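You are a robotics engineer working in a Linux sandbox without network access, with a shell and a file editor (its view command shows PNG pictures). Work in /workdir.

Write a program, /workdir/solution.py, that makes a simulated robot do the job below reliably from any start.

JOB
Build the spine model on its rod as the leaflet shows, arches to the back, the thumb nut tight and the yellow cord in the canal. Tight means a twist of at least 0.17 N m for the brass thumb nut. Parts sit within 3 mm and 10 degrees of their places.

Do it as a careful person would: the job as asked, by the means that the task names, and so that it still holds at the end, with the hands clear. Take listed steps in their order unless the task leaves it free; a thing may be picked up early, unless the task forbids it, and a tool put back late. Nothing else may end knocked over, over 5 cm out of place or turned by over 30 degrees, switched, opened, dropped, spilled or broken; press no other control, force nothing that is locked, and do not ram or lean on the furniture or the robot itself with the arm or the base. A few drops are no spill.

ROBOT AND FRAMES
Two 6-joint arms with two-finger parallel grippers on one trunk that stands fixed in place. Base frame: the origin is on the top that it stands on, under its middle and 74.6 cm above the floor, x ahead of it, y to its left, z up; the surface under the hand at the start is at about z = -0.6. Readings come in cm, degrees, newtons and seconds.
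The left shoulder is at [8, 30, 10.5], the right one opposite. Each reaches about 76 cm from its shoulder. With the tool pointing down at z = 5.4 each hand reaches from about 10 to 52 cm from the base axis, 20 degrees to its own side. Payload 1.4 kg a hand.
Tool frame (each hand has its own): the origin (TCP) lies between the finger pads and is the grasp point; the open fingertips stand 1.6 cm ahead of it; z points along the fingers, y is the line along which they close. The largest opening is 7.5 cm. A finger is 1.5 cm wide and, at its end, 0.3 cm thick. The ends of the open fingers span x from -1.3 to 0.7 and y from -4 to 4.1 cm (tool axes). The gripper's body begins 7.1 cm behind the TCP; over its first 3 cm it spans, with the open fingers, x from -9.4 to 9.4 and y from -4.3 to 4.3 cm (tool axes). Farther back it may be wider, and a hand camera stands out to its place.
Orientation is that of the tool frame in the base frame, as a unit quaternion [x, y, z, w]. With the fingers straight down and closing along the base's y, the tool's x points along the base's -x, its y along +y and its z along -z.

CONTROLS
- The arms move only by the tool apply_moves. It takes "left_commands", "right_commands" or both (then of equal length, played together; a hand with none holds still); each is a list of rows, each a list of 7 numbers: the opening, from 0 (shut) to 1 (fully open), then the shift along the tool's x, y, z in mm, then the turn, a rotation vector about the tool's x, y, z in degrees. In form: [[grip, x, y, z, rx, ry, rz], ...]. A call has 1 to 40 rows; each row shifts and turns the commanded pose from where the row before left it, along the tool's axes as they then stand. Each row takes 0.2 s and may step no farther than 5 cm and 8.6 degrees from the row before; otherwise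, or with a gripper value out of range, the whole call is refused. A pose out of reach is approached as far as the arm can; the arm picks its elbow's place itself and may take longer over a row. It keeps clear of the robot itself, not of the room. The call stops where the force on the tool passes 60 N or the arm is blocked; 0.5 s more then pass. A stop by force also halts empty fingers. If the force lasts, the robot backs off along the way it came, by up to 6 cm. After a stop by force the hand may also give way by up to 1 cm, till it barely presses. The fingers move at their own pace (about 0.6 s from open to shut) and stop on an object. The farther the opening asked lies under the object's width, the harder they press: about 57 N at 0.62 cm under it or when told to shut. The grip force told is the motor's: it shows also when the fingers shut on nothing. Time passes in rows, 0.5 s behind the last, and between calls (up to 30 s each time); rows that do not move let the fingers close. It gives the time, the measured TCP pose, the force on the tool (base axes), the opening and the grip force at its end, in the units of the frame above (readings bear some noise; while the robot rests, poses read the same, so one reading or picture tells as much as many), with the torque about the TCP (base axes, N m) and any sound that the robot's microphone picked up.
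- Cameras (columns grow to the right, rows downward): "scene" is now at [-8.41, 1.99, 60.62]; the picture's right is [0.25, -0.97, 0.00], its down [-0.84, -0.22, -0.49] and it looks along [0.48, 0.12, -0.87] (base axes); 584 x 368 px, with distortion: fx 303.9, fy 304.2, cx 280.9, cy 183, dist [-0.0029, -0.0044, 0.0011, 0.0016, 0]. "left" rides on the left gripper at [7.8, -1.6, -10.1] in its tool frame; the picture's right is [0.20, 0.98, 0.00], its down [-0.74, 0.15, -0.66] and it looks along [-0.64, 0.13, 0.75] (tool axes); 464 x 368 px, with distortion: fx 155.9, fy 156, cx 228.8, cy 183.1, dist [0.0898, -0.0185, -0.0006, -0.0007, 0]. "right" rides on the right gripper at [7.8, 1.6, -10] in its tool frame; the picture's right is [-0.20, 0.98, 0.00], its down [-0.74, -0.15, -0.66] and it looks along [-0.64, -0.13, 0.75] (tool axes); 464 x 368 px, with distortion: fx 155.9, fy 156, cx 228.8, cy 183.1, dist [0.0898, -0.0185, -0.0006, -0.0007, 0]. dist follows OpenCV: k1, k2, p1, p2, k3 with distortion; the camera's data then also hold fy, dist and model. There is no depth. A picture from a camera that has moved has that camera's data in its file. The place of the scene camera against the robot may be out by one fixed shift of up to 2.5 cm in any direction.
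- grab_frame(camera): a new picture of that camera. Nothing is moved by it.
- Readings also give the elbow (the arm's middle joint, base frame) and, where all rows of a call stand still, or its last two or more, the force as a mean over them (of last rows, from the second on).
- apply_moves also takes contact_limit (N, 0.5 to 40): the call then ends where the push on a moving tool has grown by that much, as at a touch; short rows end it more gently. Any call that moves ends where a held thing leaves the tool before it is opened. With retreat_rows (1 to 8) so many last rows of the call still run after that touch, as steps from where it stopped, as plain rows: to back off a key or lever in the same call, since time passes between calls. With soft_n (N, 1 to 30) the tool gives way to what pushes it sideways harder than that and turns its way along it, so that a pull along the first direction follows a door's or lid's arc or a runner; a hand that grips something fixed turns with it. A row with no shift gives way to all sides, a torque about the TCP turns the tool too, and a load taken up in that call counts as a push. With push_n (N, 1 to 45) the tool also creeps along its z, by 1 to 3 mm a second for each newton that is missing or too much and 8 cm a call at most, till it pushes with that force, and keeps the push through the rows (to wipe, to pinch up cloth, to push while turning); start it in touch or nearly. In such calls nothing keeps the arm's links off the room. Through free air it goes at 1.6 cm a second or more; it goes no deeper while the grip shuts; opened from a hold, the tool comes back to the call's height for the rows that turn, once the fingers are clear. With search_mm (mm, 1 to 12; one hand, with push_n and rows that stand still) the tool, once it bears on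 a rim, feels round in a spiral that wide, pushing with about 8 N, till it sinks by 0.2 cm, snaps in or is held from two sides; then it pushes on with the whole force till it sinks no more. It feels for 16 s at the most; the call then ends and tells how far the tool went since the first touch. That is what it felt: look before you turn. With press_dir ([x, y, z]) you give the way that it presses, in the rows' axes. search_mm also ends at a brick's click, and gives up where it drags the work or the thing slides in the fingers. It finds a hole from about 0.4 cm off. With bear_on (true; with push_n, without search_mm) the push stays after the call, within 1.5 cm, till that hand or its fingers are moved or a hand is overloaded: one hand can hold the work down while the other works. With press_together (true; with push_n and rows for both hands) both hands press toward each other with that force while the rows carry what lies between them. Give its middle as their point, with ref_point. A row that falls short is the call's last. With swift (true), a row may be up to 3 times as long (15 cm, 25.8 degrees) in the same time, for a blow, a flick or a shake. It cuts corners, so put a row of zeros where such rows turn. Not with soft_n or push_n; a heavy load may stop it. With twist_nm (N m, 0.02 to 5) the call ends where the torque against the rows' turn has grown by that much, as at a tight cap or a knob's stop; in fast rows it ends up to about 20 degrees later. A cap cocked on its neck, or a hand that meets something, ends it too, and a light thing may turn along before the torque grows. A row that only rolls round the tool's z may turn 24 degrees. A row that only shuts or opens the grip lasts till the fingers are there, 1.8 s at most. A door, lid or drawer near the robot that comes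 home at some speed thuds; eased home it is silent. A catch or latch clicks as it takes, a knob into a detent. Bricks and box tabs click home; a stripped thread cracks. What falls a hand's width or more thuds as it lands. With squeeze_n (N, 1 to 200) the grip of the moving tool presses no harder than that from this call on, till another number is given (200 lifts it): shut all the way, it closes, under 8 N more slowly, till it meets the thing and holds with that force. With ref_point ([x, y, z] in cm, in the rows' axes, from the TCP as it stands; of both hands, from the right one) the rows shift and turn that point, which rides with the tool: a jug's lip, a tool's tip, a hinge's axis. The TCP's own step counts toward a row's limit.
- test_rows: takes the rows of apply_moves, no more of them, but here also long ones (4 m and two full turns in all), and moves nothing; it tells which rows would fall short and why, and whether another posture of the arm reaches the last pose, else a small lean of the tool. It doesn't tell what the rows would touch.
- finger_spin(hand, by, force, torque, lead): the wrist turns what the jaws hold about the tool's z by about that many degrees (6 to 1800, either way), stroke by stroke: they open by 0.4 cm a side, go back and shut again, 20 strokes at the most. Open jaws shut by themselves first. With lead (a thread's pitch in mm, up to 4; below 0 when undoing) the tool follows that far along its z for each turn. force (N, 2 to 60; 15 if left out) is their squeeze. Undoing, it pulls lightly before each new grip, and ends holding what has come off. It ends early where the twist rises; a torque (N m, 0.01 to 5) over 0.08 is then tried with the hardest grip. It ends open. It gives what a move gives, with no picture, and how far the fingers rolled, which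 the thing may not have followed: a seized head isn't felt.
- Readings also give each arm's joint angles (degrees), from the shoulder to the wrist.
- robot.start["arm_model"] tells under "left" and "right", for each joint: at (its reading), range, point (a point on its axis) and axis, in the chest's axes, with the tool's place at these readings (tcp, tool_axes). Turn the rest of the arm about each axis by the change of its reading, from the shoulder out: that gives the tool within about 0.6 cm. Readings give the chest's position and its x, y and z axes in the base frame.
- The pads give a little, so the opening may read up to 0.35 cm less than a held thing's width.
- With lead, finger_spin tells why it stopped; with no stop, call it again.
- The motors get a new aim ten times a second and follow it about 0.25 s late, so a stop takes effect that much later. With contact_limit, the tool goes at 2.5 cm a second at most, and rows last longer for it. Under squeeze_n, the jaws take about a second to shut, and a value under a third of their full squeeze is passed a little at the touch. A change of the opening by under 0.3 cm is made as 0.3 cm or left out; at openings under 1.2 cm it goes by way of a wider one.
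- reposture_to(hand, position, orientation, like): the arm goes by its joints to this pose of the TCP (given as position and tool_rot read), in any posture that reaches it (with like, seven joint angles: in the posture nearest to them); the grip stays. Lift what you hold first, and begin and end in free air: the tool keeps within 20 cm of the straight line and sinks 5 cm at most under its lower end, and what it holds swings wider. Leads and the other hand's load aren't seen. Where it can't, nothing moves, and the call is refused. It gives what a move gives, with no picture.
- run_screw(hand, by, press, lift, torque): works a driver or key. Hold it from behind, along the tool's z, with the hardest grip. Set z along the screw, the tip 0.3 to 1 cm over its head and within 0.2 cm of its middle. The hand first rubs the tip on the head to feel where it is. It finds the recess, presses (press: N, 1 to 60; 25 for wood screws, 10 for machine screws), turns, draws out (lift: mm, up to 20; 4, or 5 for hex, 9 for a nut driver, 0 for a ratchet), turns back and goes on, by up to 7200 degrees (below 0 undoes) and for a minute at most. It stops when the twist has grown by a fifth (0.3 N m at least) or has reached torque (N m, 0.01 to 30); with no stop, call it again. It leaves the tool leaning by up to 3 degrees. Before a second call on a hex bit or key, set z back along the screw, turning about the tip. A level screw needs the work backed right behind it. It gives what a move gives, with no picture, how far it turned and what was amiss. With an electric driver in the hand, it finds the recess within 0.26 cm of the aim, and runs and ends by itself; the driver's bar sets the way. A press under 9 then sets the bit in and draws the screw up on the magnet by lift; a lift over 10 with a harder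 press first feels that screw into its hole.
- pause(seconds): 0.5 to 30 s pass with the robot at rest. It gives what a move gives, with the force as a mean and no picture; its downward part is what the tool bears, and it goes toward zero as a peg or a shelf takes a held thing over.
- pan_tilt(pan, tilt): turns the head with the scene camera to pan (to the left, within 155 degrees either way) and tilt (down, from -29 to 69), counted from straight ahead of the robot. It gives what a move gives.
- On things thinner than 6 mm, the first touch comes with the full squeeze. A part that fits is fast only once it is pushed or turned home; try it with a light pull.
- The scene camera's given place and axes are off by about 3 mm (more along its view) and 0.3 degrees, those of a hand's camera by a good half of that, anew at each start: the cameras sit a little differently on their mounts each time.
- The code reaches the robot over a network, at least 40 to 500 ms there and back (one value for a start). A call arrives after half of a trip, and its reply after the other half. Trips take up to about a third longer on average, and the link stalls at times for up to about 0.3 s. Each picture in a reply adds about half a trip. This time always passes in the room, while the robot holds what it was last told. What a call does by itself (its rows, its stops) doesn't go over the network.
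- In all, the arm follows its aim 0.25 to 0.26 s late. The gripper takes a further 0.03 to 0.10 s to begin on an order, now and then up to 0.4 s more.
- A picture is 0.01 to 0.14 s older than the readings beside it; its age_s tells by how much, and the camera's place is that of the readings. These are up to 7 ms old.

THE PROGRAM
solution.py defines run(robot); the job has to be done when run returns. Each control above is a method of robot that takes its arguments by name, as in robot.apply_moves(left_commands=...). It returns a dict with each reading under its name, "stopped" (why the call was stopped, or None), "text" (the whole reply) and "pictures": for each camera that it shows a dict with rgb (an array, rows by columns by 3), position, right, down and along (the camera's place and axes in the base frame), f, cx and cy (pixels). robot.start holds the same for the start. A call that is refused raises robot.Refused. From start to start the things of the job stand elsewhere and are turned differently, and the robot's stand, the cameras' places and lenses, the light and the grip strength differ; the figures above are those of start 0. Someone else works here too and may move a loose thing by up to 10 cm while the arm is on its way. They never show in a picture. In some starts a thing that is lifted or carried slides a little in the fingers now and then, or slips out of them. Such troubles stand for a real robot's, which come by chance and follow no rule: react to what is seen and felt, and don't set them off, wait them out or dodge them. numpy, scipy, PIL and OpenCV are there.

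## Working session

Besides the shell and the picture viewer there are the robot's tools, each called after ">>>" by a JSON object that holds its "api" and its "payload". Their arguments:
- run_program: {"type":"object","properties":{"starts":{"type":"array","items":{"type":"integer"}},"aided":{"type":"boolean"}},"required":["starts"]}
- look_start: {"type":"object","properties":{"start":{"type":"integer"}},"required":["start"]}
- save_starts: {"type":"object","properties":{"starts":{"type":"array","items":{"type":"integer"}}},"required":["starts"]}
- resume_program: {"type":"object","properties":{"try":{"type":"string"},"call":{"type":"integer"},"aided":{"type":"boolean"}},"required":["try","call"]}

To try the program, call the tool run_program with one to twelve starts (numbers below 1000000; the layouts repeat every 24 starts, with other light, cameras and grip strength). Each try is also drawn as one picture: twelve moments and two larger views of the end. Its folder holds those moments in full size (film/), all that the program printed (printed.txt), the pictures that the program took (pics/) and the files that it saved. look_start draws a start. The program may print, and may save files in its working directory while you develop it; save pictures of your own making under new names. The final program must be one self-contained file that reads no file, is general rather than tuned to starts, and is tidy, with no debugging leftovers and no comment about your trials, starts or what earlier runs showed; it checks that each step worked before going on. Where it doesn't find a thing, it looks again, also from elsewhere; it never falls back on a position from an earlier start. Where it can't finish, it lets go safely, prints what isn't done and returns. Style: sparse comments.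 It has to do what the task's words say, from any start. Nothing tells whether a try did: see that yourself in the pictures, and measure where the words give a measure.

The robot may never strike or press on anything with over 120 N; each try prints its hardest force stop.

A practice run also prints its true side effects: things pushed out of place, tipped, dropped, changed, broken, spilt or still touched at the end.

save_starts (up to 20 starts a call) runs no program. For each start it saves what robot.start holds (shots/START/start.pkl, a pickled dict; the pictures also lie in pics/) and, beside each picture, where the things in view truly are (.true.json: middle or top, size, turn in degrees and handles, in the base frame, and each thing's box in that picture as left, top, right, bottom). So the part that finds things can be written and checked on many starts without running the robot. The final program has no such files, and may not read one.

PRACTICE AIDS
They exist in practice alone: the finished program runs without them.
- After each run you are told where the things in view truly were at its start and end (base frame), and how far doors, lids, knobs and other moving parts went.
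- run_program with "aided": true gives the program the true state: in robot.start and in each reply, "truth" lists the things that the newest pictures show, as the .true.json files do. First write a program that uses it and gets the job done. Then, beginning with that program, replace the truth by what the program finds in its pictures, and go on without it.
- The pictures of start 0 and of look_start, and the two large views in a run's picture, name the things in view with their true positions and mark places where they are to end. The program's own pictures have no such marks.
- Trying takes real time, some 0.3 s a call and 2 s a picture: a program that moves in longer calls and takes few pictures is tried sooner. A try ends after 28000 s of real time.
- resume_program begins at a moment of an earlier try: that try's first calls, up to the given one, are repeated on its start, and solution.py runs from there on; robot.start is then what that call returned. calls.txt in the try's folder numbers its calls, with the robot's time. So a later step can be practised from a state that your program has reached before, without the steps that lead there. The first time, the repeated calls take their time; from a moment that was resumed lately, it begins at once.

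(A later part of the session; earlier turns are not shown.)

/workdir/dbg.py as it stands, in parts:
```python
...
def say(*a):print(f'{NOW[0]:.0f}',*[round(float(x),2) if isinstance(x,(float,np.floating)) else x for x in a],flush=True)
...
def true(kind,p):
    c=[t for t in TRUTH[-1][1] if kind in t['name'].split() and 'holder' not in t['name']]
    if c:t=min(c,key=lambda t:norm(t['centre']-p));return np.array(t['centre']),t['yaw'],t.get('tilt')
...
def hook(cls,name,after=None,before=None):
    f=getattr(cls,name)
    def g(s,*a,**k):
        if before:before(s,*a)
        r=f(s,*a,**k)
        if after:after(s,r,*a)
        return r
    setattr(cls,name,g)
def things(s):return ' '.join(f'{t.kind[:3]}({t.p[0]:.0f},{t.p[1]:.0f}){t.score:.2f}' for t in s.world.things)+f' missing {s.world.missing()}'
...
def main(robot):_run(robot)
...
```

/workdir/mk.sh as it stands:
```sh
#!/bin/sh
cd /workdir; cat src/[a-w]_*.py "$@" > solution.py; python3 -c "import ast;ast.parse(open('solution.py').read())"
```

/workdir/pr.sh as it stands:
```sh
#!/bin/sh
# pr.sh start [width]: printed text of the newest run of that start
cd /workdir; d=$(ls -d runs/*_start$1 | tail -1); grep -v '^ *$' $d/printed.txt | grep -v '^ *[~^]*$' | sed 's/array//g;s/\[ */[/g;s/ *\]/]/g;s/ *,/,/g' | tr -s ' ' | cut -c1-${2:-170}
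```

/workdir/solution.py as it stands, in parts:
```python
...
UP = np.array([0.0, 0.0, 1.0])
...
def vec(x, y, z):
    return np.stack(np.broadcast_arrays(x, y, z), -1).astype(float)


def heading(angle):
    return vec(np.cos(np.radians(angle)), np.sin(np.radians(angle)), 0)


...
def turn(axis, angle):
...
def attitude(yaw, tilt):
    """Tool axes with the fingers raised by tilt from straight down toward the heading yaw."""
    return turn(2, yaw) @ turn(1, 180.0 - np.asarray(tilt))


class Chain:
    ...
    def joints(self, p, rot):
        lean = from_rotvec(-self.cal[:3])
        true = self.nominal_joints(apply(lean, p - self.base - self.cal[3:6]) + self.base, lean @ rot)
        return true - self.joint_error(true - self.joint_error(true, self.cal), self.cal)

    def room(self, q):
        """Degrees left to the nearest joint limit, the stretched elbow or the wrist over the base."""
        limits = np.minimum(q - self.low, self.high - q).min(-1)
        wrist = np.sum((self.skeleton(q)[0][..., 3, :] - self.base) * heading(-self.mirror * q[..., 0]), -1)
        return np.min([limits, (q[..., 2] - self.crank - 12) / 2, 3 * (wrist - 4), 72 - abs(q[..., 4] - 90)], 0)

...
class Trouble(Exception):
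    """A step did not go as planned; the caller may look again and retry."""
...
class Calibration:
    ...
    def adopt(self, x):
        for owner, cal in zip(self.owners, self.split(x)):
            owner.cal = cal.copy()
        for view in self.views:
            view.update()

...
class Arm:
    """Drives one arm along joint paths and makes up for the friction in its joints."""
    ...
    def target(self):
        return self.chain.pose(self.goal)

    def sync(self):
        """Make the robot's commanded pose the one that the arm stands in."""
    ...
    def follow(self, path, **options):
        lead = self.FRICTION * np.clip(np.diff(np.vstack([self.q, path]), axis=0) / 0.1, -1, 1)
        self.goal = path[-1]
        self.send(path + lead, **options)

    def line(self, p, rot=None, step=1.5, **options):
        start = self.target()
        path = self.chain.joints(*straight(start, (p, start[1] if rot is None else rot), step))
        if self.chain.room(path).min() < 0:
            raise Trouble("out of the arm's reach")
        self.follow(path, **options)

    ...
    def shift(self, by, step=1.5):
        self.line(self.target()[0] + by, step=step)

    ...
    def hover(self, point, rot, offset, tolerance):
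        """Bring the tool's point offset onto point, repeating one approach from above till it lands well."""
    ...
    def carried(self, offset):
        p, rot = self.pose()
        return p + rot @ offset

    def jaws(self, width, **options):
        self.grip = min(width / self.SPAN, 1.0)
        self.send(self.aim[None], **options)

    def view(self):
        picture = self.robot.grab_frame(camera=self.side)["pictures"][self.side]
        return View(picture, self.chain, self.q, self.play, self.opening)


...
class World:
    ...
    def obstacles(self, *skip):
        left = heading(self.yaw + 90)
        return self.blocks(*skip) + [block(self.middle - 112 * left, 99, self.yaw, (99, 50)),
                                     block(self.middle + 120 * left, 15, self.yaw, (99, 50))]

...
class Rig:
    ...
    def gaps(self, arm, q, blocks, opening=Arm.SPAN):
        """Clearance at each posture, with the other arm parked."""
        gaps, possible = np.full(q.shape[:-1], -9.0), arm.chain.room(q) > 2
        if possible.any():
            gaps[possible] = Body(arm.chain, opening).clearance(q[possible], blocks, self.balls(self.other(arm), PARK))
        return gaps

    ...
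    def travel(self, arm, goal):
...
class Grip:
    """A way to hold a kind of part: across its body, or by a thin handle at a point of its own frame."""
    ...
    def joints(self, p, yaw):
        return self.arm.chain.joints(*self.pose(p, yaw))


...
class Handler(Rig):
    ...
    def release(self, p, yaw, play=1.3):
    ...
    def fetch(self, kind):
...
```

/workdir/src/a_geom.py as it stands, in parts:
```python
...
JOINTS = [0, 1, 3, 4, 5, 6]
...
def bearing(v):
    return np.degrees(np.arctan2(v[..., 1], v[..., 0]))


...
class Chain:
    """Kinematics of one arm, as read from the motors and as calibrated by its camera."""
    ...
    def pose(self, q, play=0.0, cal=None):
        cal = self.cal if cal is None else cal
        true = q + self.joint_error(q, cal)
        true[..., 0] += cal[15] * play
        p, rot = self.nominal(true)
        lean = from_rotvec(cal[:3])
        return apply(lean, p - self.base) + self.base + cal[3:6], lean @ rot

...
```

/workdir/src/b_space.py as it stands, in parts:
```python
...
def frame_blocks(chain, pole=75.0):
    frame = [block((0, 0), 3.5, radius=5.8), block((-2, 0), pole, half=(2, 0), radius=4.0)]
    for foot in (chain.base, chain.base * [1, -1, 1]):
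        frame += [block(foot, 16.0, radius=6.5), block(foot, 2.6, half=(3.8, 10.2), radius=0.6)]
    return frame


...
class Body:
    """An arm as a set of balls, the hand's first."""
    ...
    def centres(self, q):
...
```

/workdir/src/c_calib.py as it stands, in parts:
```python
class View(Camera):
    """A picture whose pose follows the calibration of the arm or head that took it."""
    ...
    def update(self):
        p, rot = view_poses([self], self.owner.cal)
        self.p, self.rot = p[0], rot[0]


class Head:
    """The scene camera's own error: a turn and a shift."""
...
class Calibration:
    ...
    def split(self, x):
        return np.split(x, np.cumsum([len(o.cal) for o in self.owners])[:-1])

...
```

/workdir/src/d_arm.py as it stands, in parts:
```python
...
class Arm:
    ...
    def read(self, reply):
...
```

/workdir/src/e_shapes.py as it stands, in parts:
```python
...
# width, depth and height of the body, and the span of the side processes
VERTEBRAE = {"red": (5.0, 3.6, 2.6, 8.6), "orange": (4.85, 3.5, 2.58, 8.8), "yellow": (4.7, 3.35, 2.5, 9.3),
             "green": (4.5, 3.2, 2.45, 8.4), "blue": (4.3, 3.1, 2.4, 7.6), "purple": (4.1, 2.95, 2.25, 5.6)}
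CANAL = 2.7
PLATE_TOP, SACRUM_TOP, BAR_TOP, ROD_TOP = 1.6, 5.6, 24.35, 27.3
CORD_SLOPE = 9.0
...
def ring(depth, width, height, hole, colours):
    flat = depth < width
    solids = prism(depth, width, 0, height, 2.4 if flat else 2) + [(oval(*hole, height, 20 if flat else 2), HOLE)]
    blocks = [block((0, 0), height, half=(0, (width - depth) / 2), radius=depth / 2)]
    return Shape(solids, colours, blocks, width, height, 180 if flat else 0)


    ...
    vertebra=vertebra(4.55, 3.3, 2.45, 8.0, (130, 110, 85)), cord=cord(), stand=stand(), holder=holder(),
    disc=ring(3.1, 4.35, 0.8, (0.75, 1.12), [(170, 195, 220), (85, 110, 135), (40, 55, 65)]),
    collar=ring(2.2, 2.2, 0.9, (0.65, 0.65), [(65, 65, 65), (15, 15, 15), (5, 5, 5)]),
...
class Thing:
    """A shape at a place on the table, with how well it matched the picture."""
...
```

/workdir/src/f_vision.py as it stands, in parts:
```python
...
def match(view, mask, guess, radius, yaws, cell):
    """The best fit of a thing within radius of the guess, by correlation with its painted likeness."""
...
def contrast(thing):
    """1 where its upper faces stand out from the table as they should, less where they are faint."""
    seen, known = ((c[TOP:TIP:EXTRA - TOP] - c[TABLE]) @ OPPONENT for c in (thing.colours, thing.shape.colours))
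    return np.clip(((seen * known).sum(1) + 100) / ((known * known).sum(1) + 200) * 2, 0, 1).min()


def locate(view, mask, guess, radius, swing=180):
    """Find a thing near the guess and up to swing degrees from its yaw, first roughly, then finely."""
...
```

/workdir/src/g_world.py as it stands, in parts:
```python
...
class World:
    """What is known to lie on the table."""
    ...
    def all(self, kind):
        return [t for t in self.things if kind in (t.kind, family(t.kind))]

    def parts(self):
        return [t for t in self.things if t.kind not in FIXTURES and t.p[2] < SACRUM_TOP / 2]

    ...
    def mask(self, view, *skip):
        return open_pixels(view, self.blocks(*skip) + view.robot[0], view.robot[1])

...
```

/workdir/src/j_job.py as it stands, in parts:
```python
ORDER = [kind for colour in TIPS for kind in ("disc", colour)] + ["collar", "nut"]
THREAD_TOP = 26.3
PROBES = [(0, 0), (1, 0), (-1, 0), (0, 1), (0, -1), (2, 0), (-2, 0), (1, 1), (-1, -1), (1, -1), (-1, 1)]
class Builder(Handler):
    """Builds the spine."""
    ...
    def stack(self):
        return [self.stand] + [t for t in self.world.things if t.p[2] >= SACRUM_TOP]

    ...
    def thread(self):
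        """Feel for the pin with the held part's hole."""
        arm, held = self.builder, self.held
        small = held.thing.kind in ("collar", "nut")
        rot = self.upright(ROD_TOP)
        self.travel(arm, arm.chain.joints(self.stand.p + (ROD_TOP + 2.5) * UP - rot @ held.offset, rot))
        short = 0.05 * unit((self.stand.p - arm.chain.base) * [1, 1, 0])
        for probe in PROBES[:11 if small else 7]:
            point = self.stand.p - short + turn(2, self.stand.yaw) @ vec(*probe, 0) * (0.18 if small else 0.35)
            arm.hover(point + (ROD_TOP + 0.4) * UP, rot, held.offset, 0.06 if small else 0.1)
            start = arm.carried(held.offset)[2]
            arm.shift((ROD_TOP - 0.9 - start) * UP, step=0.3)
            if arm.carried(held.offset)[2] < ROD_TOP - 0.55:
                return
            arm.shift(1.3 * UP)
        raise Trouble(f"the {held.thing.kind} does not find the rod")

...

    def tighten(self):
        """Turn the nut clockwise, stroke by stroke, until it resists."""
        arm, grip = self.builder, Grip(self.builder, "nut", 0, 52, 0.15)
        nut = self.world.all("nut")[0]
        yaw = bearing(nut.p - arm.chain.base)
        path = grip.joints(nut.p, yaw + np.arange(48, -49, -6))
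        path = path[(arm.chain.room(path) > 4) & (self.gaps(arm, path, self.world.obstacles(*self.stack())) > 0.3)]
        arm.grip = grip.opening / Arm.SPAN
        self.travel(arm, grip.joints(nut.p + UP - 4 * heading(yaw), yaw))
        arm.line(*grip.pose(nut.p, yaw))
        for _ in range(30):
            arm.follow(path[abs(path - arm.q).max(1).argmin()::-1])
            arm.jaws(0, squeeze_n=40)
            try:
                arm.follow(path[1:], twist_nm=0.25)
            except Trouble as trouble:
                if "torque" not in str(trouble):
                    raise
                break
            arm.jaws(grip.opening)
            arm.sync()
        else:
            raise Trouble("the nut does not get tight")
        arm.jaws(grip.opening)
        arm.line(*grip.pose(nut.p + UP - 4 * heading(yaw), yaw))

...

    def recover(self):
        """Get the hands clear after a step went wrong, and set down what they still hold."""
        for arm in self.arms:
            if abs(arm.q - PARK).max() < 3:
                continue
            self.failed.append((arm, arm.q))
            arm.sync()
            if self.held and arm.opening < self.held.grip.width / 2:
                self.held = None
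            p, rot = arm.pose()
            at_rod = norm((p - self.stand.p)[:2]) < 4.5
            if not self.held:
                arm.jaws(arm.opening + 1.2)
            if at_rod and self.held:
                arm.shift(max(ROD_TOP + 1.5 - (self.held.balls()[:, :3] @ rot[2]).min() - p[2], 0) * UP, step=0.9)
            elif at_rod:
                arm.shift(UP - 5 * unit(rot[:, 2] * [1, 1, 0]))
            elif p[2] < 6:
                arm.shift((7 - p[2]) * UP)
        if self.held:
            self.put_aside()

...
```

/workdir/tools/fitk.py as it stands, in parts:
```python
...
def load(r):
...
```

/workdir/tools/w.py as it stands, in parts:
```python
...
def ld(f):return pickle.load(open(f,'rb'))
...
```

```bash
cd /workdir && cat tools/w.py; cat tools/mont.py; python3 - <<'E'
import pickle,cv2,numpy as np
D=pickle.load(open('runs/020_start35/D.pkl','rb'))
print(len(D['pics']))
ims=[cv2.imdecode(D['pics'][i]['pic']['rgb'],1)[...,::-1] for i in (49,39)]
cv2.imwrite('v/a.png',np.hstack([cv2.resize(i,None,fx=1.6,fy=1.6,interpolation=cv2.INTER_CUBIC) for i in ims]))
E
./pr.sh 35 900 | grep explored
```

```text
import sys,pickle,json,glob,os,time
for _f in sorted(glob.glob('/workdir/src/[a-w]_*.py')):exec(compile(open(_f).read(),_f,'exec'))
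np.set_printoptions(suppress=True,precision=2,linewidth=170)
def mont(ims,cols,out='v/a.png'):
    H=max(i.shape[0] for i in ims);W=max(i.shape[1] for i in ims)
    M=np.zeros(((len(ims)+cols-1)//cols*H,cols*W,3),np.uint8)
    for k,i in enumerate(ims):
        if i.ndim==2:i=np.dstack([i]*3)
        M[k//cols*H:k//cols*H+i.shape[0],k%cols*W:k%cols*W+i.shape[1]]=i
    cv2.imwrite(out,M[:,:,::-1])
def warp(cam,P,img=None):
    uv=cam.project(P).astype(np.float32);return cv2.remap(cam.rgb if img is None else img,uv[...,0],uv[...,1],cv2.INTER_CUBIC)
def ld(f):return pickle.load(open(f,'rb'))
def thing(t):
    n=t['name'];k=next((k for k in ('holder','stand','leaflet','disc','collar','nut','cord',*TIPS) if k in n.split()),None);c=vec(*t['centre'][:2],0);y=t['yaw']+90
    if k is None or k=='stand' and 'spine' not in n:return None
    if k in TIPS:c=c-heading(y)*(t['size'][1]-VERTEBRAE[k][1])/2
    if k=='stand':c=c-heading(y)*1.25
    if k=='cord':c=c-heading(y)*2.4
    return Thing(k,c,y)
def draw(v,things,s=2,col=(255,0,255),im=None):
    im=cv2.resize(v.rgb,None,fx=s,fy=s,interpolation=cv2.INTER_CUBIC) if im is None else im
    for t in things:
        for pts,l in t.shape.solids:
            uv=(v.project(pts@turn(2,t.yaw).T+t.p)+.5)*s-.5;cv2.polylines(im,[cv2.convexHull((uv*16).astype(np.int32))],True,col,1,cv2.LINE_AA,4)
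    return im
def crop(v,t,size=300,others=()):
    uv=v.project(t.shape.points@turn(2,t.yaw).T+t.p);c=(uv.min(0)+uv.max(0))/2;s=min(size/(np.ptp(uv,axis=0).max()*1.15+6),8)
    im=cv2.getRectSubPix(draw(v,[t,*others],s),(size,size),tuple(map(float,(c+.5)*s)));cv2.putText(im,'%s %.2f'%(t.kind,t.score),(2,12),0,.45,(255,255,0));return im
import sys, cv2, numpy as np
# usage: mont.py out cols scale files...
out=sys.argv[1]; cols=int(sys.argv[2]); s=float(sys.argv[3]); fs=sys.argv[4:]
ims=[]
for f in fs:
    crop=None
    if ':' in f:
        f,c=f.split(':'); crop=list(map(int,c.split(',')))
    im=cv2.imread(f)
    if "scene" not in f and "pics" in f and not crop: im=im[::-1,::-1].copy()
    if crop: im=im[crop[1]:crop[3],crop[0]:crop[2]]
    im=cv2.resize(im,None,fx=s,fy=s,interpolation=cv2.INTER_CUBIC if s>1 else cv2.INTER_AREA)
    cv2.putText(im,'/'.join(f.split('/')[-3:]).replace('pics/','')[-30:],(2,12),0,0.45,(0,255,255),1)
    ims.append(im)
H=max(i.shape[0] for i in ims);W=max(i.shape[1] for i in ims)
rows=(len(ims)+cols-1)//cols
M=np.zeros((rows*H,cols*W,3),np.uint8)
for k,i in enumerate(ims): M[k//cols*H:k//cols*H+i.shape[0],k%cols*W:k%cols*W+i.shape[1]]=i
cv2.imwrite(out,M)
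54
816 explored sta(34,-9)0.86 lea(59,18)0.99 hol(45,-48)0.74 cor(51,-30)0.72 nut(28,-24)0.88 dis(34,-9)0.95 red(34,-9)0.86 dis(34,-9)0.96 ora(34,-9)0.83 dis(34,-9)0.96 yel(34,-9)0.81 dis(34,-9)0.93 gre(34,-9)0.83 dis(34,-9)0.95 blu(34,-9)0.83 dis(34,-9)0.96 pur(34,-9)0.78 col(74,-10)0.63 missing []
```

View /workdir/v/a.png

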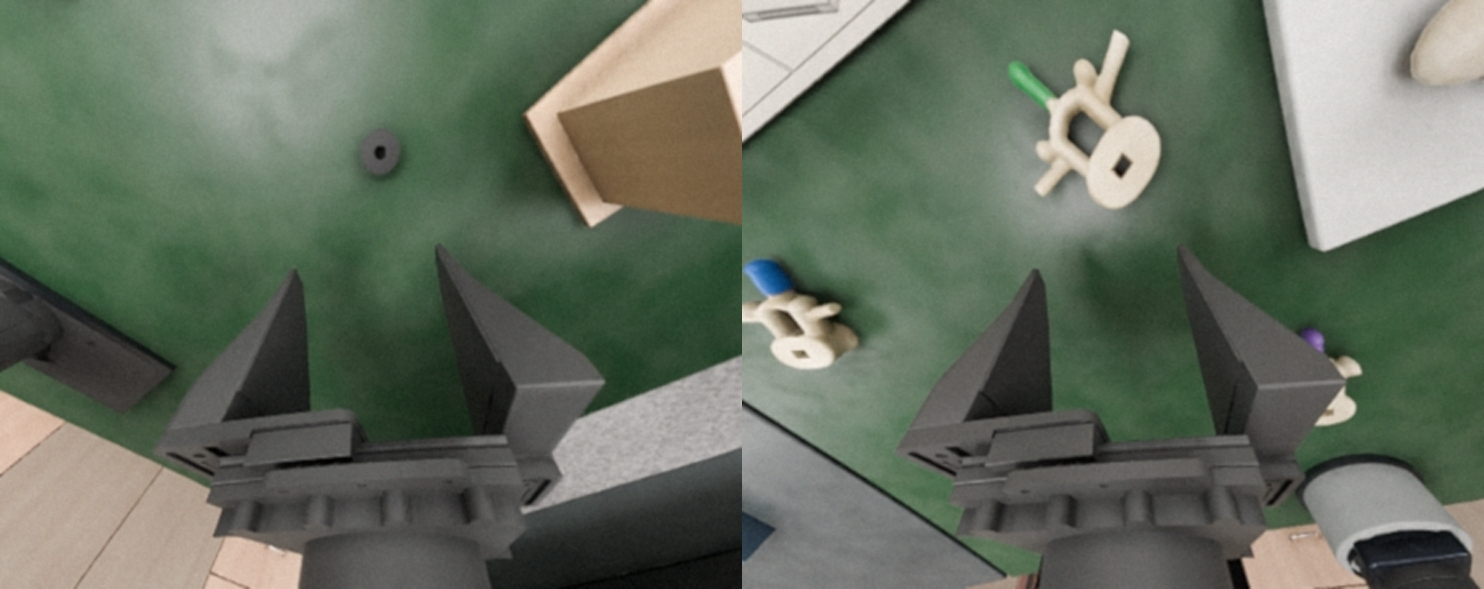

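```bash
cd /workdir && cat >> tools/w.py <<'E'
def load_run(name,call=None):
    d=sorted(glob.glob(f'/workdir/runs/*{name}'))[-1];D=ld(d+'/D.pkl')
    ch={s:Chain(D['start'],s) for s in('left','right')};ch['scene']=Head()
    Ss=sorted(glob.glob(d+'/S*.pkl'),key=lambda f:int(os.path.basename(f)[1:-4]));S=ld(d+f'/S{call}.pkl' if call else Ss[0]) if Ss else None
    if S:
        for k,c in zip(('left','right','scene'),S['cals']):ch[k].cal=c
    V=[]
    for p in D['pics']:
        v=View(dict(p['pic'],rgb=cv2.imdecode(p['pic']['rgb'],1)),ch[p['side']],p['q'],p['play'],p['opening']);v.t=p['t'];v.side=p['side']
        balls=np.vstack([np.c_[Body(ch[s],7.5).centres(q),Body(ch[s],7.5).radii] for s,q in zip(('left','right'),p['qs']) if s!=p['side']])
        v.robot=frame_blocks(ch['left'],12.0),balls*[1,1,1,1.25];V.append(v)
    W=World.__new__(World)
    if S:
        W.middle,W.yaw,W.refuted,W.things=S['middle'],S['yaw'],[],[]
        for t in S['things']:x=Thing.__new__(Thing);x.__dict__.update(t);W.things.append(x)
    return D,V,W,ch
E
cat > /tmp/t.py <<'E'
exec(open('/workdir/tools/w.py').read())
D,V,W,ch=load_run('020_start35',459)
t=W.all('collar')[0];v=V[49];print(t.colours)
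m=W.mask(v,*W.parts())
f=match(v,m,Thing('collar',t.p),2.5,[0],0.2);print(f.p,f.score,f.colours,contrast(f))
f=locate(v,m,t,2.5,25);print(f.p,f.score,f.colours,contrast(f))
E
python3 /tmp/t.py
```

```text
[[55.97 84.91 58.7 ]
 [60.75 61.82 59.56]
 [13.74 18.71 15.04]
 [16.19 14.53 14.86]]
[ 34.46 -39.67   0.  ] 0.49797085 [[76.34 97.38 77.34]
 [88.46 88.37 86.87]
 [15.   15.   15.  ]
 [27.94 29.3  26.8 ]] 0.76829084411479
[ 34.48 -39.63   0.  ] 0.4610255851096286 [[76.48 97.65 77.44]
 [88.97 87.97 87.33]
 [15.   15.   15.  ]
 [18.18 20.23 17.01]] 0.805844819198959
```

```bash
cd /workdir && cat > tools/mv.py <<'E'
exec(open('/workdir/tools/w.py').read())
# mv.py run first last [offset x y z]: calls with the calibrated TCP relative to the stand
D,V,W,ch=load_run(sys.argv[1]);a,b=map(int,sys.argv[2:4]);st=W.all('stand')[0];off=np.array(sys.argv[4:7],float) if len(sys.argv)>4 else np.zeros(3)
for n,k,kw,d in D['mov']:
    if a<=n<=b:
        s='left' if 'left_commands' in kw or kw.get('hand')=='left' else 'right'
        p,r=ch[s].pose(np.array(d[s+'_joint angles'])[JOINTS]);rows=kw.get(s+'_commands',[])
        print(n,round(d['clock']),k[:4],len(rows),s[0],p+r@off-st.p,'tilt %.0f yaw %.0f'%(np.degrees(np.arccos(-r[2,2])),bearing(r[:,1])-90),d[s+'_ft_force'],d[s+'_wrist_torque'][2],d[s+'_opening'],d[s+'_gripper_force'])
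E
python3 tools/mv.py 020_start35 283 321 0.7 0 1.5; python3 - <<'E'
import pickle
D=pickle.load(open('/workdir/runs/020_start35/D.pkl','rb'))
for t,tr in D['truth']:
    if 490<t<600:
        for x in tr:
            if 'green' in x['name'] or 'stand' in x['name']:print(t,x['name'],x['centre'],x['yaw'],x.get('tilt'))
E
ls runs/020_start35/film
```

```text
283 498 appl 24 r [-0.06 19.91  5.35] tilt 15 yaw -195 [1.0, 3.2, 0.0] -0.04 7.51 0.0
285 503 appl 21 r [ 3.38 17.51  5.4 ] tilt 55 yaw 27 [0.6, 1.6, -0.3] 0.01 5.81 0.1
286 504 appl 3 r [ 3.33 17.5   2.4 ] tilt 55 yaw 27 [0.0, 0.7, 1.1] -0.01 5.81 0.2
287 505 appl 2 r [ 3.48 17.58  1.34] tilt 55 yaw 27 [0.0, 0.2, 1.7] -0.06 5.81 0.0
288 507 appl 1 r [ 3.48 17.53  1.32] tilt 55 yaw 27 [0.5, 0.0, 0.1] 0.04 4.44 49.8
289 508 appl 4 r [ 3.36 17.25  5.26] tilt 54 yaw 27 [0.6, 0.5, -2.4] -0.03 4.44 50.1
290 511 appl 12 r [ 0.04  0.14 30.92] tilt 54 yaw 2 [2.0, 2.9, 2.3] 0.09 4.44 49.6
291 513 appl 4 r [-0.19  0.1  28.99] tilt 54 yaw 2 [2.4, 2.1, 1.5] 0.05 4.44 49.9
292 514 appl 4 r [-0.04  0.06 29.01] tilt 54 yaw 2 [1.4, 0.8, 1.1] 0.01 4.44 50.5
293 516 appl 4 r [-0.02 -0.05 28.99] tilt 54 yaw 3 [0.8, 2.1, 0.4] -0.01 4.44 49.9
294 517 appl 5 r [ 0.14  0.05 28.18] tilt 55 yaw 2 [2.3, 1.6, 2.4] 0.05 4.44 50.0
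295 518 appl 1 r [ 0.05 -0.16 29.02] tilt 55 yaw 2 [-0.8, -1.5, -2.9] -0.02 4.44 50.2
296 519 appl 4 r [ 0.48 -0.13 29.14] tilt 55 yaw 2 [1.4, 0.2, 1.9] -0.02 4.44 50.2
297 521 appl 5 r [ 0.46 -0.15 28.44] tilt 55 yaw 2 [-0.6, 0.9, 3.1] -0.05 4.44 50.1
298 522 appl 1 r [ 0.36 -0.17 28.78] tilt 54 yaw 2 [-0.4, -1.8, -3.3] -0.02 4.44 50.1
299 523 appl 4 r [-0.31 -0.08 29.04] tilt 54 yaw 2 [1.0, 1.6, 2.2] 0.01 4.44 50.0
300 524 appl 4 r [-0.36  0.04 28.97] tilt 54 yaw 2 [1.3, 2.4, 1.3] 0.03 4.44 49.8
301 526 appl 5 r [-0.28  0.02 28.47] tilt 56 yaw 2 [0.3, 1.0, 3.2] 0.0 4.44 49.4
302 527 appl 1 r [-0.36 -0.05 28.81] tilt 54 yaw 2 [-0.5, -2.7, -3.4] 0.06 4.44 50.3
303 528 appl 4 r [-0.04  0.39 28.93] tilt 54 yaw 2 [1.2, 1.8, 2.2] 0.02 4.44 49.7
304 530 appl 4 r [ 0.03  0.36 28.31] tilt 55 yaw 2 [2.1, 0.9, 2.7] 0.07 4.44 49.9
305 530 appl 1 r [-0.05  0.19 29.03] tilt 55 yaw 2 [0.9, -2.0, -3.8] 0.01 4.44 50.1
306 532 appl 4 r [-0.03 -0.28 29.1 ] tilt 54 yaw 2 [0.7, 2.5, 3.1] 0.01 4.44 50.4
307 533 appl 4 r [ 0.06 -0.38 29.01] tilt 54 yaw 2 [1.1, 2.0, 2.9] 0.0 4.44 50.2
308 535 appl 5 r [ 0.16 -0.18 28.14] tilt 55 yaw 2 [0.6, 2.1, 1.9] 0.0 4.44 49.4
309 536 appl 1 r [ 0.1  -0.48 29.06] tilt 54 yaw 2 [-1.6, -3.1, -4.8] -0.02 4.44 49.9
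310 537 appl 4 r [ 0.83 -0.03 29.06] tilt 54 yaw 2 [1.3, 0.9, 1.4] 0.01 4.44 50.0
311 539 appl 5 r [ 0.84 -0.02 28.44] tilt 55 yaw 2 [-1.0, 1.5, 2.3] -0.03 4.44 49.4
312 540 appl 1 r [ 0.79 -0.19 28.93] tilt 55 yaw 2 [-1.1, -1.1, -4.2] -0.03 4.44 50.1
313 541 appl 4 r [-0.68  0.01 29.19] tilt 54 yaw 2 [0.8, 0.7, 0.8] 0.05 4.44 49.5
314 542 appl 5 r [-0.55  0.01 28.45] tilt 56 yaw 2 [0.7, 0.3, 2.6] 0.05 4.44 49.6
315 543 appl 1 r [-0.69 -0.28 28.87] tilt 54 yaw 2 [-0.8, -2.4, -4.3] -0.02 4.44 49.8
316 544 repo 0 r [-0.69 -0.28 28.87] tilt 54 yaw 2 [-0.2, 0.3, -0.4] -0.01 4.44 49.9
317 545 appl 2 r [-0.82 -0.25 29.88] tilt 54 yaw 2 [-0.2, -2.0, -3.9] 0.0 4.44 50.0
318 548 appl 10 r [-7.   15.62  5.88] tilt 55 yaw 60 [0.5, 1.7, 0.6] -0.08 4.44 50.0
319 549 appl 3 r [-6.96 15.64  2.21] tilt 54 yaw 60 [-0.3, -0.5, 1.7] 0.01 4.44 49.7
320 550 appl 2 r [-6.85 15.78  1.4 ] tilt 55 yaw 60 [0.1, -0.5, 2.9] 0.04 4.44 49.7
321 551 appl 1 r [-6.85 15.78  1.4 ] tilt 55 yaw 60 [0.1, -0.4, 0.8] 0.0 5.74 0.0
498.3 green tipped vertebra [41.0, 9.7, 0.7] -63.0 0
498.3 spine stand [36.3, -8.7, 13.2] -88.0 0
557.5 green tipped vertebra [29.6, 9.1, 0.7] -31.0 0
557.5 spine stand [36.3, -8.7, 13.2] -88.0 0
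589.6 green tipped vertebra [37.9, -8.6, 16.9] -89.0 1
598.6 green tipped vertebra [37.9, -8.6, 16.9] -89.0 1
00_0s.png
01_25s.png
02_65s.png
03_97s.png
04_140s.png
05_200s.png
06_278s.png
07_390s.png
08_543s.png
09_636s.png
10_748s.png
11_829s.png
```

```bash
cd /workdir && python3 tools/mv.py 020_start27 502 553 0.7 0 1.5; python3 - <<'E'
import pickle
D=pickle.load(open('/workdir/runs/020_start27/D.pkl','rb'))
print(D['start']['arm_model']['right']['range'])
import json,glob,collections
c=collections.Counter()
for f in glob.glob('/workdir/shots/*/pics/*scene*.true.json'):
    T=json.load(open(f));T=T if isinstance(T,list) else T.get('things',T)
    for t in T:c[(t['name'].split()[-1],t.get('tilt'))]+=1
print(c)
E
```

```text
502 930 appl 1 l [ 0.01  0.08 26.38] tilt 52 yaw -71 [-1.0, -1.1, -2.5] 0.06 3.69 0.0
503 931 repo 0 l [ 0.01  0.08 26.38] tilt 52 yaw -71 [0.3, 0.3, 0.0] 0.0 3.69 0.1
504 935 appl 17 l [-0.06 -0.07 26.35] tilt 52 yaw 24 [-0.5, 2.5, -3.9] -0.02 3.69 0.1
505 936 appl 1 l [-0.01 -0.2  26.4 ] tilt 52 yaw 25 [0.6, 2.5, 0.4] -0.08 2.36 35.7
506 941 appl 16 l [ 0.01  0.02 26.37] tilt 52 yaw -71 [-4.3, -1.3, -0.5] 0.04 2.36 35.4
507 942 appl 1 l [ 0.04  0.02 26.39] tilt 52 yaw -71 [-1.3, -1.5, -0.6] 0.04 3.76 0.0
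508 943 repo 0 l [ 0.02 -0.03 26.39] tilt 52 yaw -71 [-0.2, -0.1, -1.0] 0.01 3.76 0.1
509 947 appl 17 l [-0.08 -0.13 26.26] tilt 52 yaw 25 [0.6, 2.6, -3.2] -0.08 3.76 0.0
510 949 appl 1 l [ 0.   -0.18 26.27] tilt 52 yaw 25 [0.9, 1.4, 0.5] -0.04 2.39 35.5
511 954 appl 16 l [ 0.03 -0.05 26.28] tilt 52 yaw -71 [-1.3, -1.5, -1.6] 0.06 2.39 35.9
512 955 appl 1 l [-0.03 -0.02 26.31] tilt 52 yaw -71 [-0.9, -2.6, -1.5] 0.03 3.69 0.0
513 956 repo 0 l [-0.12 -0.06 26.28] tilt 52 yaw -71 [0.8, -0.5, 1.4] 0.01 3.69 0.1
514 960 appl 17 l [-0.04 -0.1  26.3 ] tilt 52 yaw 24 [-1.0, 2.7, -2.8] -0.04 3.69 0.0
515 961 appl 1 l [ 0.   -0.16 26.29] tilt 52 yaw 25 [1.5, 0.7, 0.4] -0.04 2.39 35.7
516 964 appl 16 l [ 0.06 -0.12 26.31] tilt 52 yaw 1 [-0.5, 0.8, 0.3] 0.01 2.39 35.8
517 964 repo 0 l [ 0.04 -0.13 26.24] tilt 52 yaw 1 [-0.7, 0.5, 0.9] 0.04 2.39 35.8
518 965 appl 1 l [ 0.05 -0.14 26.3 ] tilt 52 yaw 1 [0.3, 0.3, 0.7] 0.0 3.69 0.0
519 967 appl 7 l [-3.66  1.55 27.54] tilt 52 yaw -23 [-0.8, -1.9, -0.5] 0.05 3.69 0.1
520 969 repo 0 r [  1.07 -47.85  53.91] tilt 106 yaw 2 [-0.4, -3.5, 2.2] 0.09 5.62 0.0
521 972 appl 9 l [ 3.06 11.04 51.64] tilt 101 yaw -1 [0.9, -1.1, -0.9] -0.02 3.69 0.1
522 976 appl 16 r [  4.05 -29.13   6.03] tilt 0 yaw 30 [-4.1, -2.2, -1.8] 0.03 7.49 0.1
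524 978 appl 3 r [  1.41 -28.74   4.88] tilt 0 yaw 13 [0.0, -0.6, -0.8] 0.05 2.58 0.1
525 979 appl 3 r [  1.57 -28.57   1.74] tilt 0 yaw 13 [0.4, 0.7, 1.5] -0.01 2.58 0.1
526 980 appl 2 r [  1.6  -28.72   0.74] tilt 0 yaw 13 [1.0, 1.7, 0.4] -0.01 2.58 0.0
527 982 appl 1 r [  1.42 -28.68   0.63] tilt 0 yaw 13 [-0.9, -1.1, 1.5] 0.0 1.1 23.9
528 983 appl 4 r [  1.19 -28.77   5.13] tilt 1 yaw 13 [-1.2, -1.8, -4.1] -0.01 1.1 23.9
529 984 appl 4 r [ -4.37 -18.78   4.65] tilt 0 yaw -15 [3.1, 2.9, 0.3] 0.01 1.1 24.3
530 986 appl 3 r [ -4.24 -18.69   1.97] tilt 1 yaw -15 [0.6, 0.7, 1.3] 0.01 1.1 24.5
531 987 appl 2 r [ -4.41 -18.87   0.62] tilt 0 yaw -15 [-1.2, -2.2, 1.7] 0.05 1.1 23.6
532 988 appl 1 r [ -4.41 -18.88   0.58] tilt 0 yaw -15 [-0.2, -0.5, 0.4] 0.02 2.39 0.1
533 989 appl 4 r [ -4.79 -19.2    4.6 ] tilt 1 yaw -15 [-1.1, -1.7, -1.9] 0.0 2.39 0.1
534 990 repo 0 l [ 3.09 11.02 51.61] tilt 101 yaw -1 [0.1, 0.2, 0.4] -0.02 3.69 0.1
535 994 appl 18 r [  1.81 -47.71  53.74] tilt 105 yaw 2 [-0.4, 2.3, -1.2] -0.05 2.39 0.1
536 998 appl 16 l [ -2.07 -17.79   5.84] tilt 0 yaw -15 [-2.7, 3.7, -0.8] -0.03 7.49 0.1
538 1000 appl 2 l [ -4.24 -19.14   5.41] tilt 8 yaw -14 [-3.0, 3.0, -1.9] -0.07 3.95 0.0
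539 1001 appl 3 l [ -4.29 -19.17   2.05] tilt 8 yaw -14 [-0.1, 0.2, 1.9] 0.01 2.74 0.2
540 1002 appl 2 l [ -4.37 -18.95   0.69] tilt 8 yaw -14 [0.1, 0.3, 0.8] -0.02 2.74 0.1
541 1004 appl 1 l [ -4.43 -18.98   0.69] tilt 8 yaw -14 [-1.1, 0.7, 0.8] 0.01 1.1 28.0
542 1006 appl 4 l [ -4.61 -18.81   4.87] tilt 9 yaw -14 [-3.1, 2.5, -2.7] 0.0 1.1 28.3
543 1009 appl 13 l [ 3.25 -0.11 35.65] tilt 73 yaw -9 [-0.1, -1.4, 3.5] 0.06 1.06 27.9
544 1010 appl 4 l [ 3.41 -0.04 34.05] tilt 73 yaw -9 [-0.2, -1.2, 2.0] -0.01 1.06 28.1
545 1012 appl 4 l [ 3.3   0.03 33.83] tilt 73 yaw -10 [0.8, 0.2, 3.4] -0.02 1.06 27.7
546 1014 appl 5 l [ 3.41 -0.04 31.27] tilt 73 yaw -10 [0.6, -0.2, 2.2] -0.07 1.06 28.0
547 1015 appl 5 l [ 3.32  0.02 28.79] tilt 73 yaw -10 [1.1, -0.1, 2.4] -0.03 1.06 27.5
548 1017 appl 4 l [ 3.39  0.03 27.27] tilt 73 yaw -10 [1.6, -0.7, 1.3] 0.0 1.06 27.5
549 1018 appl 4 l [ 3.25  0.1  27.29] tilt 73 yaw -10 [1.3, -0.6, 1.9] -0.02 1.06 27.9
550 1020 appl 4 l [ 3.28 -0.04 27.13] tilt 73 yaw -10 [1.2, -0.4, 3.0] 0.01 1.06 27.7
551 1021 appl 1 l [ 3.31  0.02 27.1 ] tilt 73 yaw -10 [0.9, 1.0, 1.6] -0.01 1.86 0.2
552 1022 appl 5 l [ 1.31  0.31 30.04] tilt 73 yaw -9 [0.5, -0.1, -2.6] 0.02 1.86 0.1
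553 1024 appl 6 l [ 3.75 11.1  51.17] tilt 101 yaw -1 [-0.6, -1.2, -4.2] 0.01 1.86 0.0
[[-148.0, 173.0], [-88.0, 118.0], [0.0, 0.0], [2.0, 175.0], [-88.0, 88.0], [2.0, 178.0], [-118.0, 118.0]]
Counter({('vertebra', 0): 143, ('disc', 0): 142, ('nut', 0): 24, ('collar', 0): 22, ('model', 82): 20, ('holder', 0): 16, ('stand', 0): 8, ('leaflet', 0): 5, ('model', 91): 1, ('model', 89): 1, ('model', 90): 1, ('model', 75): 1})
```

View /workdir/runs/020_start27/film.png

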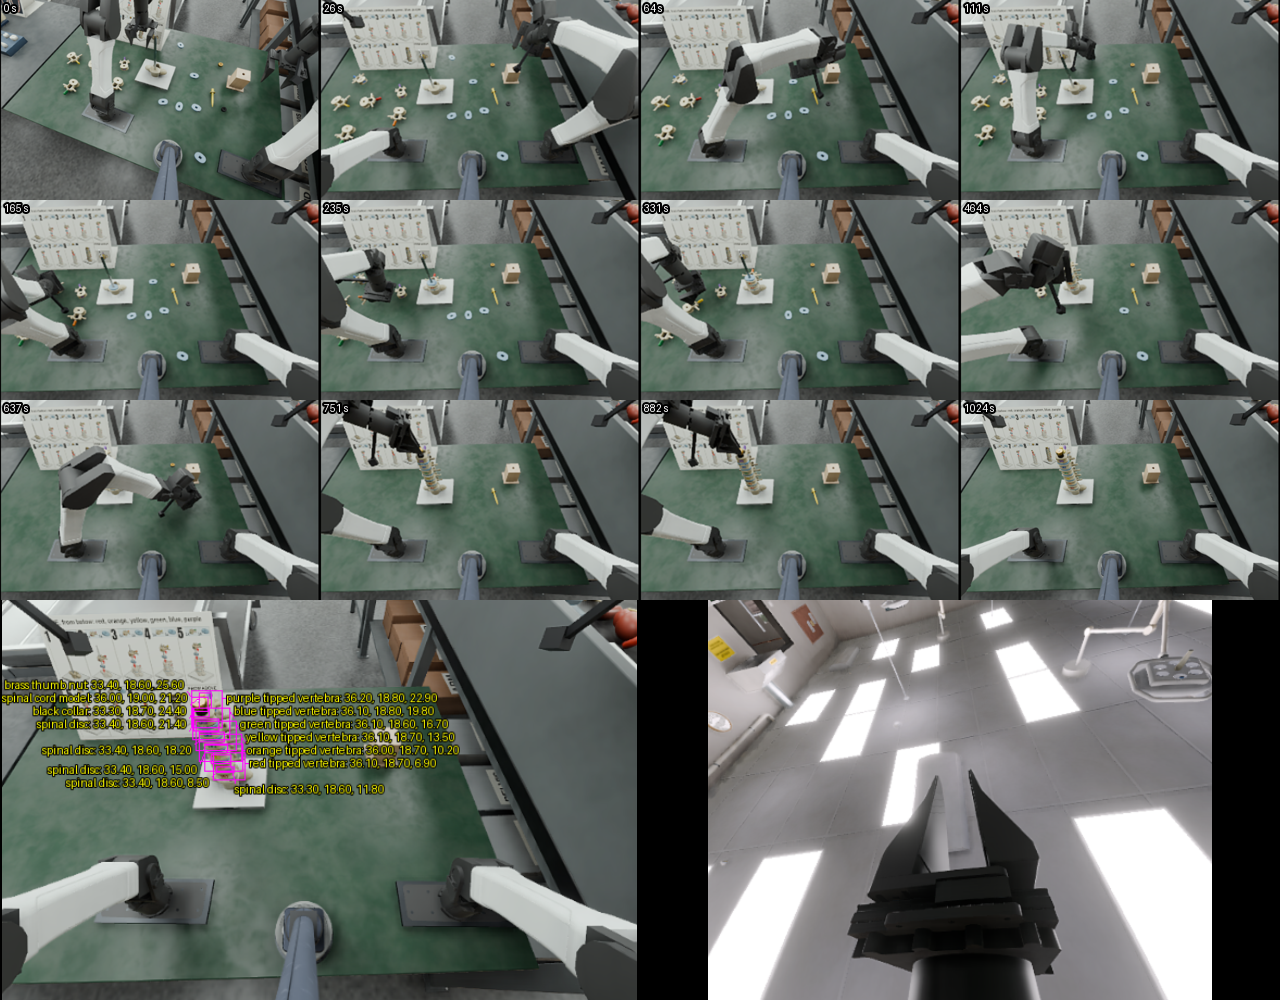

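```bash
cd /workdir && python3 - <<'E'
import re
p='src/e_shapes.py';s=open(p).read()
s=s.replace('''{"red": (5.0, 3.6, 2.6, 8.6), "orange": (4.85, 3.5, 2.58, 8.8), "yellow": (4.7, 3.35, 2.5, 9.3),
             "green": (4.5, 3.2, 2.45, 8.4), "blue": (4.3, 3.1, 2.4, 7.6), "purple": (4.1, 2.95, 2.25, 5.6)}''','''{"red": (5.0, 3.6, 2.55, 8.6), "orange": (4.85, 3.5, 2.52, 8.8), "yellow": (4.7, 3.35, 2.46, 9.3),
             "green": (4.5, 3.2, 2.4, 8.4), "blue": (4.3, 3.1, 2.35, 7.6), "purple": (4.1, 2.95, 2.2, 5.6)}''')
s=s.replace('disc=ring(3.1, 4.35, 0.8,','disc=ring(3.1, 4.35, 0.78,')
open(p,'w').write(s)
p='src/j_job.py';s=open(p).read()
a=s.index('    def tighten(self):');b=s.index('    def recover(self):')
s=s[:a]+'''    def stroke(self, grip, yaws, torque):
        """Take the nut at the first of the yaws and turn it through them; tell whether it resisted."""
        arm, nut = self.builder, self.world.all("nut")[0]
        now = bearing(arm.pose()[1][:, 2])
        arm.follow(grip.joints(nut.p, np.linspace(now, yaws[0], int(abs(now - yaws[0]) / 7.6) + 2)[1:]))
        arm.jaws(0, squeeze_n=40)
        if abs(arm.opening - grip.width) > 0.6:
            raise Trouble("the fingers missed the nut")
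        resisted = False
        try:
            arm.follow(grip.joints(nut.p, yaws[1:]), twist_nm=torque)
        except Trouble as trouble:
            resisted = "torque" in str(trouble)
            if not resisted:
                raise
        arm.jaws(grip.opening)
        arm.sync()
        return resisted

    def tighten(self):
        """Turn the nut clockwise until it resists, and resists again when it is taken anew and turned slowly."""
        arm, nut = self.builder, self.world.all("nut")[0]
        grip = Grip(arm, "nut", 0, 55, floor=0.25)
        yaw = bearing(nut.p - arm.chain.base)
        yaws = yaw + 7.6 * np.arange(8, -9, -1)
        path = grip.joints(nut.p, yaws)
        yaws = yaws[(arm.chain.room(path) > 4) & (self.gaps(arm, path, self.world.obstacles(*self.stack())) > 0.3)]
        arm.grip = grip.opening / Arm.SPAN
        self.travel(arm, grip.joints(nut.p + UP - 4 * heading(yaw), yaw))
        arm.line(*grip.pose(nut.p, yaw))
        if not any(self.stroke(grip, yaws, 0.2) and self.stroke(grip, yaw + np.arange(15, -16, -1.5), 0.3)
                   for _ in range(45)):
            raise Trouble("the nut does not get tight")
        arm.line(*grip.pose(nut.p + UP - 4 * heading(yaw), yaw))

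    def lay_cord(self):
        """Lower the cord into the canal from the side, where the fingers pass the nut."""
        self.fetch("cord")
        arm, held, stand = self.builder, self.held, self.stand
        seat = stand.p + CANAL * heading(stand.yaw) + FLANGE_SEAT * UP
        flange, along = held.offset + held.axes @ (1.2 * UP), held.axes @ turn(1, CORD_SLOPE)[:, 0]
        rots = attitude(stand.yaw - arm.chain.mirror * np.arange(100, -1, -5), np.degrees(np.arctan2(along[0], along[2])))
        q = arm.chain.joints(seat + vec(0, 0, [[0], [10]]) - rots @ flange, rots)
        good = (arm.chain.room(q) > 5) & (self.gaps(arm, q, self.world.obstacles(*self.stack())) > 1)
        rot = rots[good.all(0).argmax()]
        self.travel(arm, arm.chain.joints(seat + 10 * UP - rot @ flange, rot))
        arm.hover(seat + 8 * UP, rot, flange, 0.12)
        for z in (5.5, 2.0):
            arm.shift((seat[2] + z - arm.carried(flange)[2]) * UP, step=0.6)
            if arm.carried(flange)[2] > seat[2] + z + 0.9:
                raise Trouble("the cord sticks in the canal")
        arm.hover(seat + 0.3 * UP, rot, flange, 0.08)
        self.release(seat, stand.yaw, 0.6)
        arm.shift(3.5 * UP, step=0.8)

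'''+s[b:]
s=s.replace('THREAD_TOP = 26.3','THREAD_TOP, FLANGE_SEAT = 26.3, 24.45')
s=s.replace('''            if arm.carried(held.offset)[2] < ROD_TOP - 0.55:
                return
            arm.shift(1.3 * UP)
''','''            depth = ROD_TOP - arm.carried(held.offset)[2]
            if 0.3 < depth < 0.7:
                arm.shift(-0.6 * UP, step=0.3)
            if arm.carried(held.offset)[2] < ROD_TOP - 0.7:
                return
            arm.shift((ROD_TOP + 0.6 - arm.target()[0][2] - rot[2] @ held.offset) * UP)
''')
open(p,'w').write(s)
E
cat > rs.sh <<'E'
#!/bin/sh
# rs.sh RUN STATECALL script.py : solution.py that starts from a saved state; script defines go(j)
cd /workdir; python3 - "$@" > /tmp/rs.py <<'P'
import sys,glob,base64
d=sorted(glob.glob(f'/workdir/runs/*{sys.argv[1]}'))[-1]
print('import base64\nS=pickle.loads(base64.b64decode(%r))'%base64.b64encode(open(f'{d}/S{sys.argv[2]}.pkl','rb').read()))
print('''def main(robot):
    j=Builder(robot);j.calibration.adopt(np.concatenate(S['cals']))
    W=j.world=World.__new__(World);W.middle,W.yaw,W.refuted,W.things=S['middle'],S['yaw'],[],[]
    for t in S['things']:x=Thing('disc',[0,0,0]);x.__dict__.update(t);W.things.append(x)
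    j.top=S['top'];j.builder=j.arms[S['builder']=='right']
    for a in j.arms:a.sync();a.grip=min(a.opening/7.5,1)
    go(j)''')
P
./mk.sh dbg.py /tmp/rs.py $3
E
chmod +x rs.sh
cat > x2.py <<'E'
def tell(j,*names):
    j.builder.view()
    for t in TRUTH[-1][1]:
        if any(n in t['name'] for n in names):say('   ',t['name'],t['centre'],t['yaw'],t.get('tilt'))
def go(j):
    j.world.all('nut')[0].p[2]=25.62
    hook(Builder,'stroke',lambda s,r,g,y,t:say('stroke',r,y[0],y[-1],bearing(s.builder.pose()[1][:,2]),t))
    j.tighten();tell(j,'nut','purple')
    arm,nut=j.builder,j.world.all('nut')[0];grip=Grip(arm,'nut',0,55,floor=.25);yaw=bearing(nut.p-arm.chain.base)
    j.lay_cord();say('heading',bearing(arm.pose()[1][:,2]));arm.shift(-3*arm.pose()[1][:,2]);tell(j,'cord model','nut','purple')
    arm.grip=grip.opening/7.5;j.travel(arm,grip.joints(nut.p+UP-4*heading(yaw),yaw));arm.line(*grip.pose(nut.p,yaw))
    for t in (.3,.45,.6,.9):
        j.stroke(grip,yaw+np.arange(15,-16,-1.5),t);say([m[3]['left_wrist_torque'][2] for m in MOV[-5:]]);tell(j,'nut','purple')
    arm.follow(grip.joints(nut.p,yaw+np.array([0,5,10.])));arm.jaws(0,squeeze_n=40)
    for y in np.arange(8,-9,-2.):
        arm.follow(grip.joints(nut.p,yaw+np.array([y])));say(yaw+y,bearing(arm.pose()[1][:,2]),arm.reply['left_wrist_torque'],arm.reply['left_ft_force'])
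    arm.jaws(4);tell(j,'nut','purple')
E
ls runs/020_start27/S4*; ./rs.sh 020_start27 401 x2.py
```

```text
runs/020_start27/S401.pkl
```

>>> {"api": "resume_program", "payload": {"try": "020_start27", "call": 498, "aided": true}}

```text
start 27: the program ran to its end; ended at 1093 s after 100 calls; force stops 0; side effects: none; picture: runs/021_start27/film.png
truly, at the start (base frame, cm): spinal disc middle [24.0, -5.4, -0.4], turned 79.0 degrees; red tipped vertebra middle [28.6, 49.2, 0.5], turned -156.0 degrees; spinal disc middle [41.2, 0.1, -0.4], turned -82.0 degrees; orange tipped vertebra middle [20.3, 34.1, 0.5], turned 82.0 degrees; spinal disc middle [21.7, 2.0, -0.4], turned -174.0 degrees; yellow tipped vertebra middle [27.3, 63.2, 0.5], turned 158.0 degrees; spinal disc middle [21.2, 9.6, -0.4], turned 115.0 degrees; green tipped vertebra middle [11.3, 53.9, 0.4], turned 82.0 degrees; spinal disc middle [4.1, -11.9, -0.4], turned 71.0 degrees; blue tipped vertebra middle [42.4, 61.5, 0.4], turned -27.0 degrees; spinal disc middle [59.7, 13.0, -0.4], turned 44.0 degrees; purple tipped vertebra middle [34.9, 36.6, 0.3], turned -64.0 degrees; black collar middle [27.9, -17.0, -0.3], turned -121.0 degrees; spinal cord model middle [31.7, -11.0, 0.0], turned 105.0 degrees; brass thumb nut middle [53.1, -10.9, -0.1], turned 68.0 degrees; cord holder middle [44.3, -20.0, 3.1], turned -88.0 degrees
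truly, at the end (base frame, cm): spinal disc middle [33.3, 19.9, 18.2], turned 80.0 degrees; red tipped vertebra middle [36.0, 19.3, 6.9], turned -101.0 degrees; orange tipped vertebra middle [35.9, 19.4, 10.2], turned -100.0 degrees; spinal disc middle [33.3, 19.9, 15.0], turned -101.0 degrees; yellow tipped vertebra middle [35.9, 19.3, 13.4], turned -101.0 degrees; spinal disc middle [33.3, 19.8, 11.8], turned 80.0 degrees; green tipped vertebra middle [36.0, 19.3, 16.7], turned -102.0 degrees; spinal disc middle [33.3, 19.8, 21.4], turned -100.0 degrees; blue tipped vertebra middle [36.0, 19.4, 19.8], turned -100.0 degrees; purple tipped vertebra middle [36.1, 19.4, 22.9], turned -100.0 degrees; black collar middle [33.3, 19.9, 24.4], turned -62.0 degrees; spinal cord model middle [36.2, 19.6, 21.2], turned 24.0 degrees; brass thumb nut middle [33.3, 19.8, 25.6], turned 79.0 degrees; spine stand middle [34.5, 19.6, 12.9], turned -100.0 degrees; leaflet middle [59.9, 43.6, 12.5], turned -88.0 degrees
```

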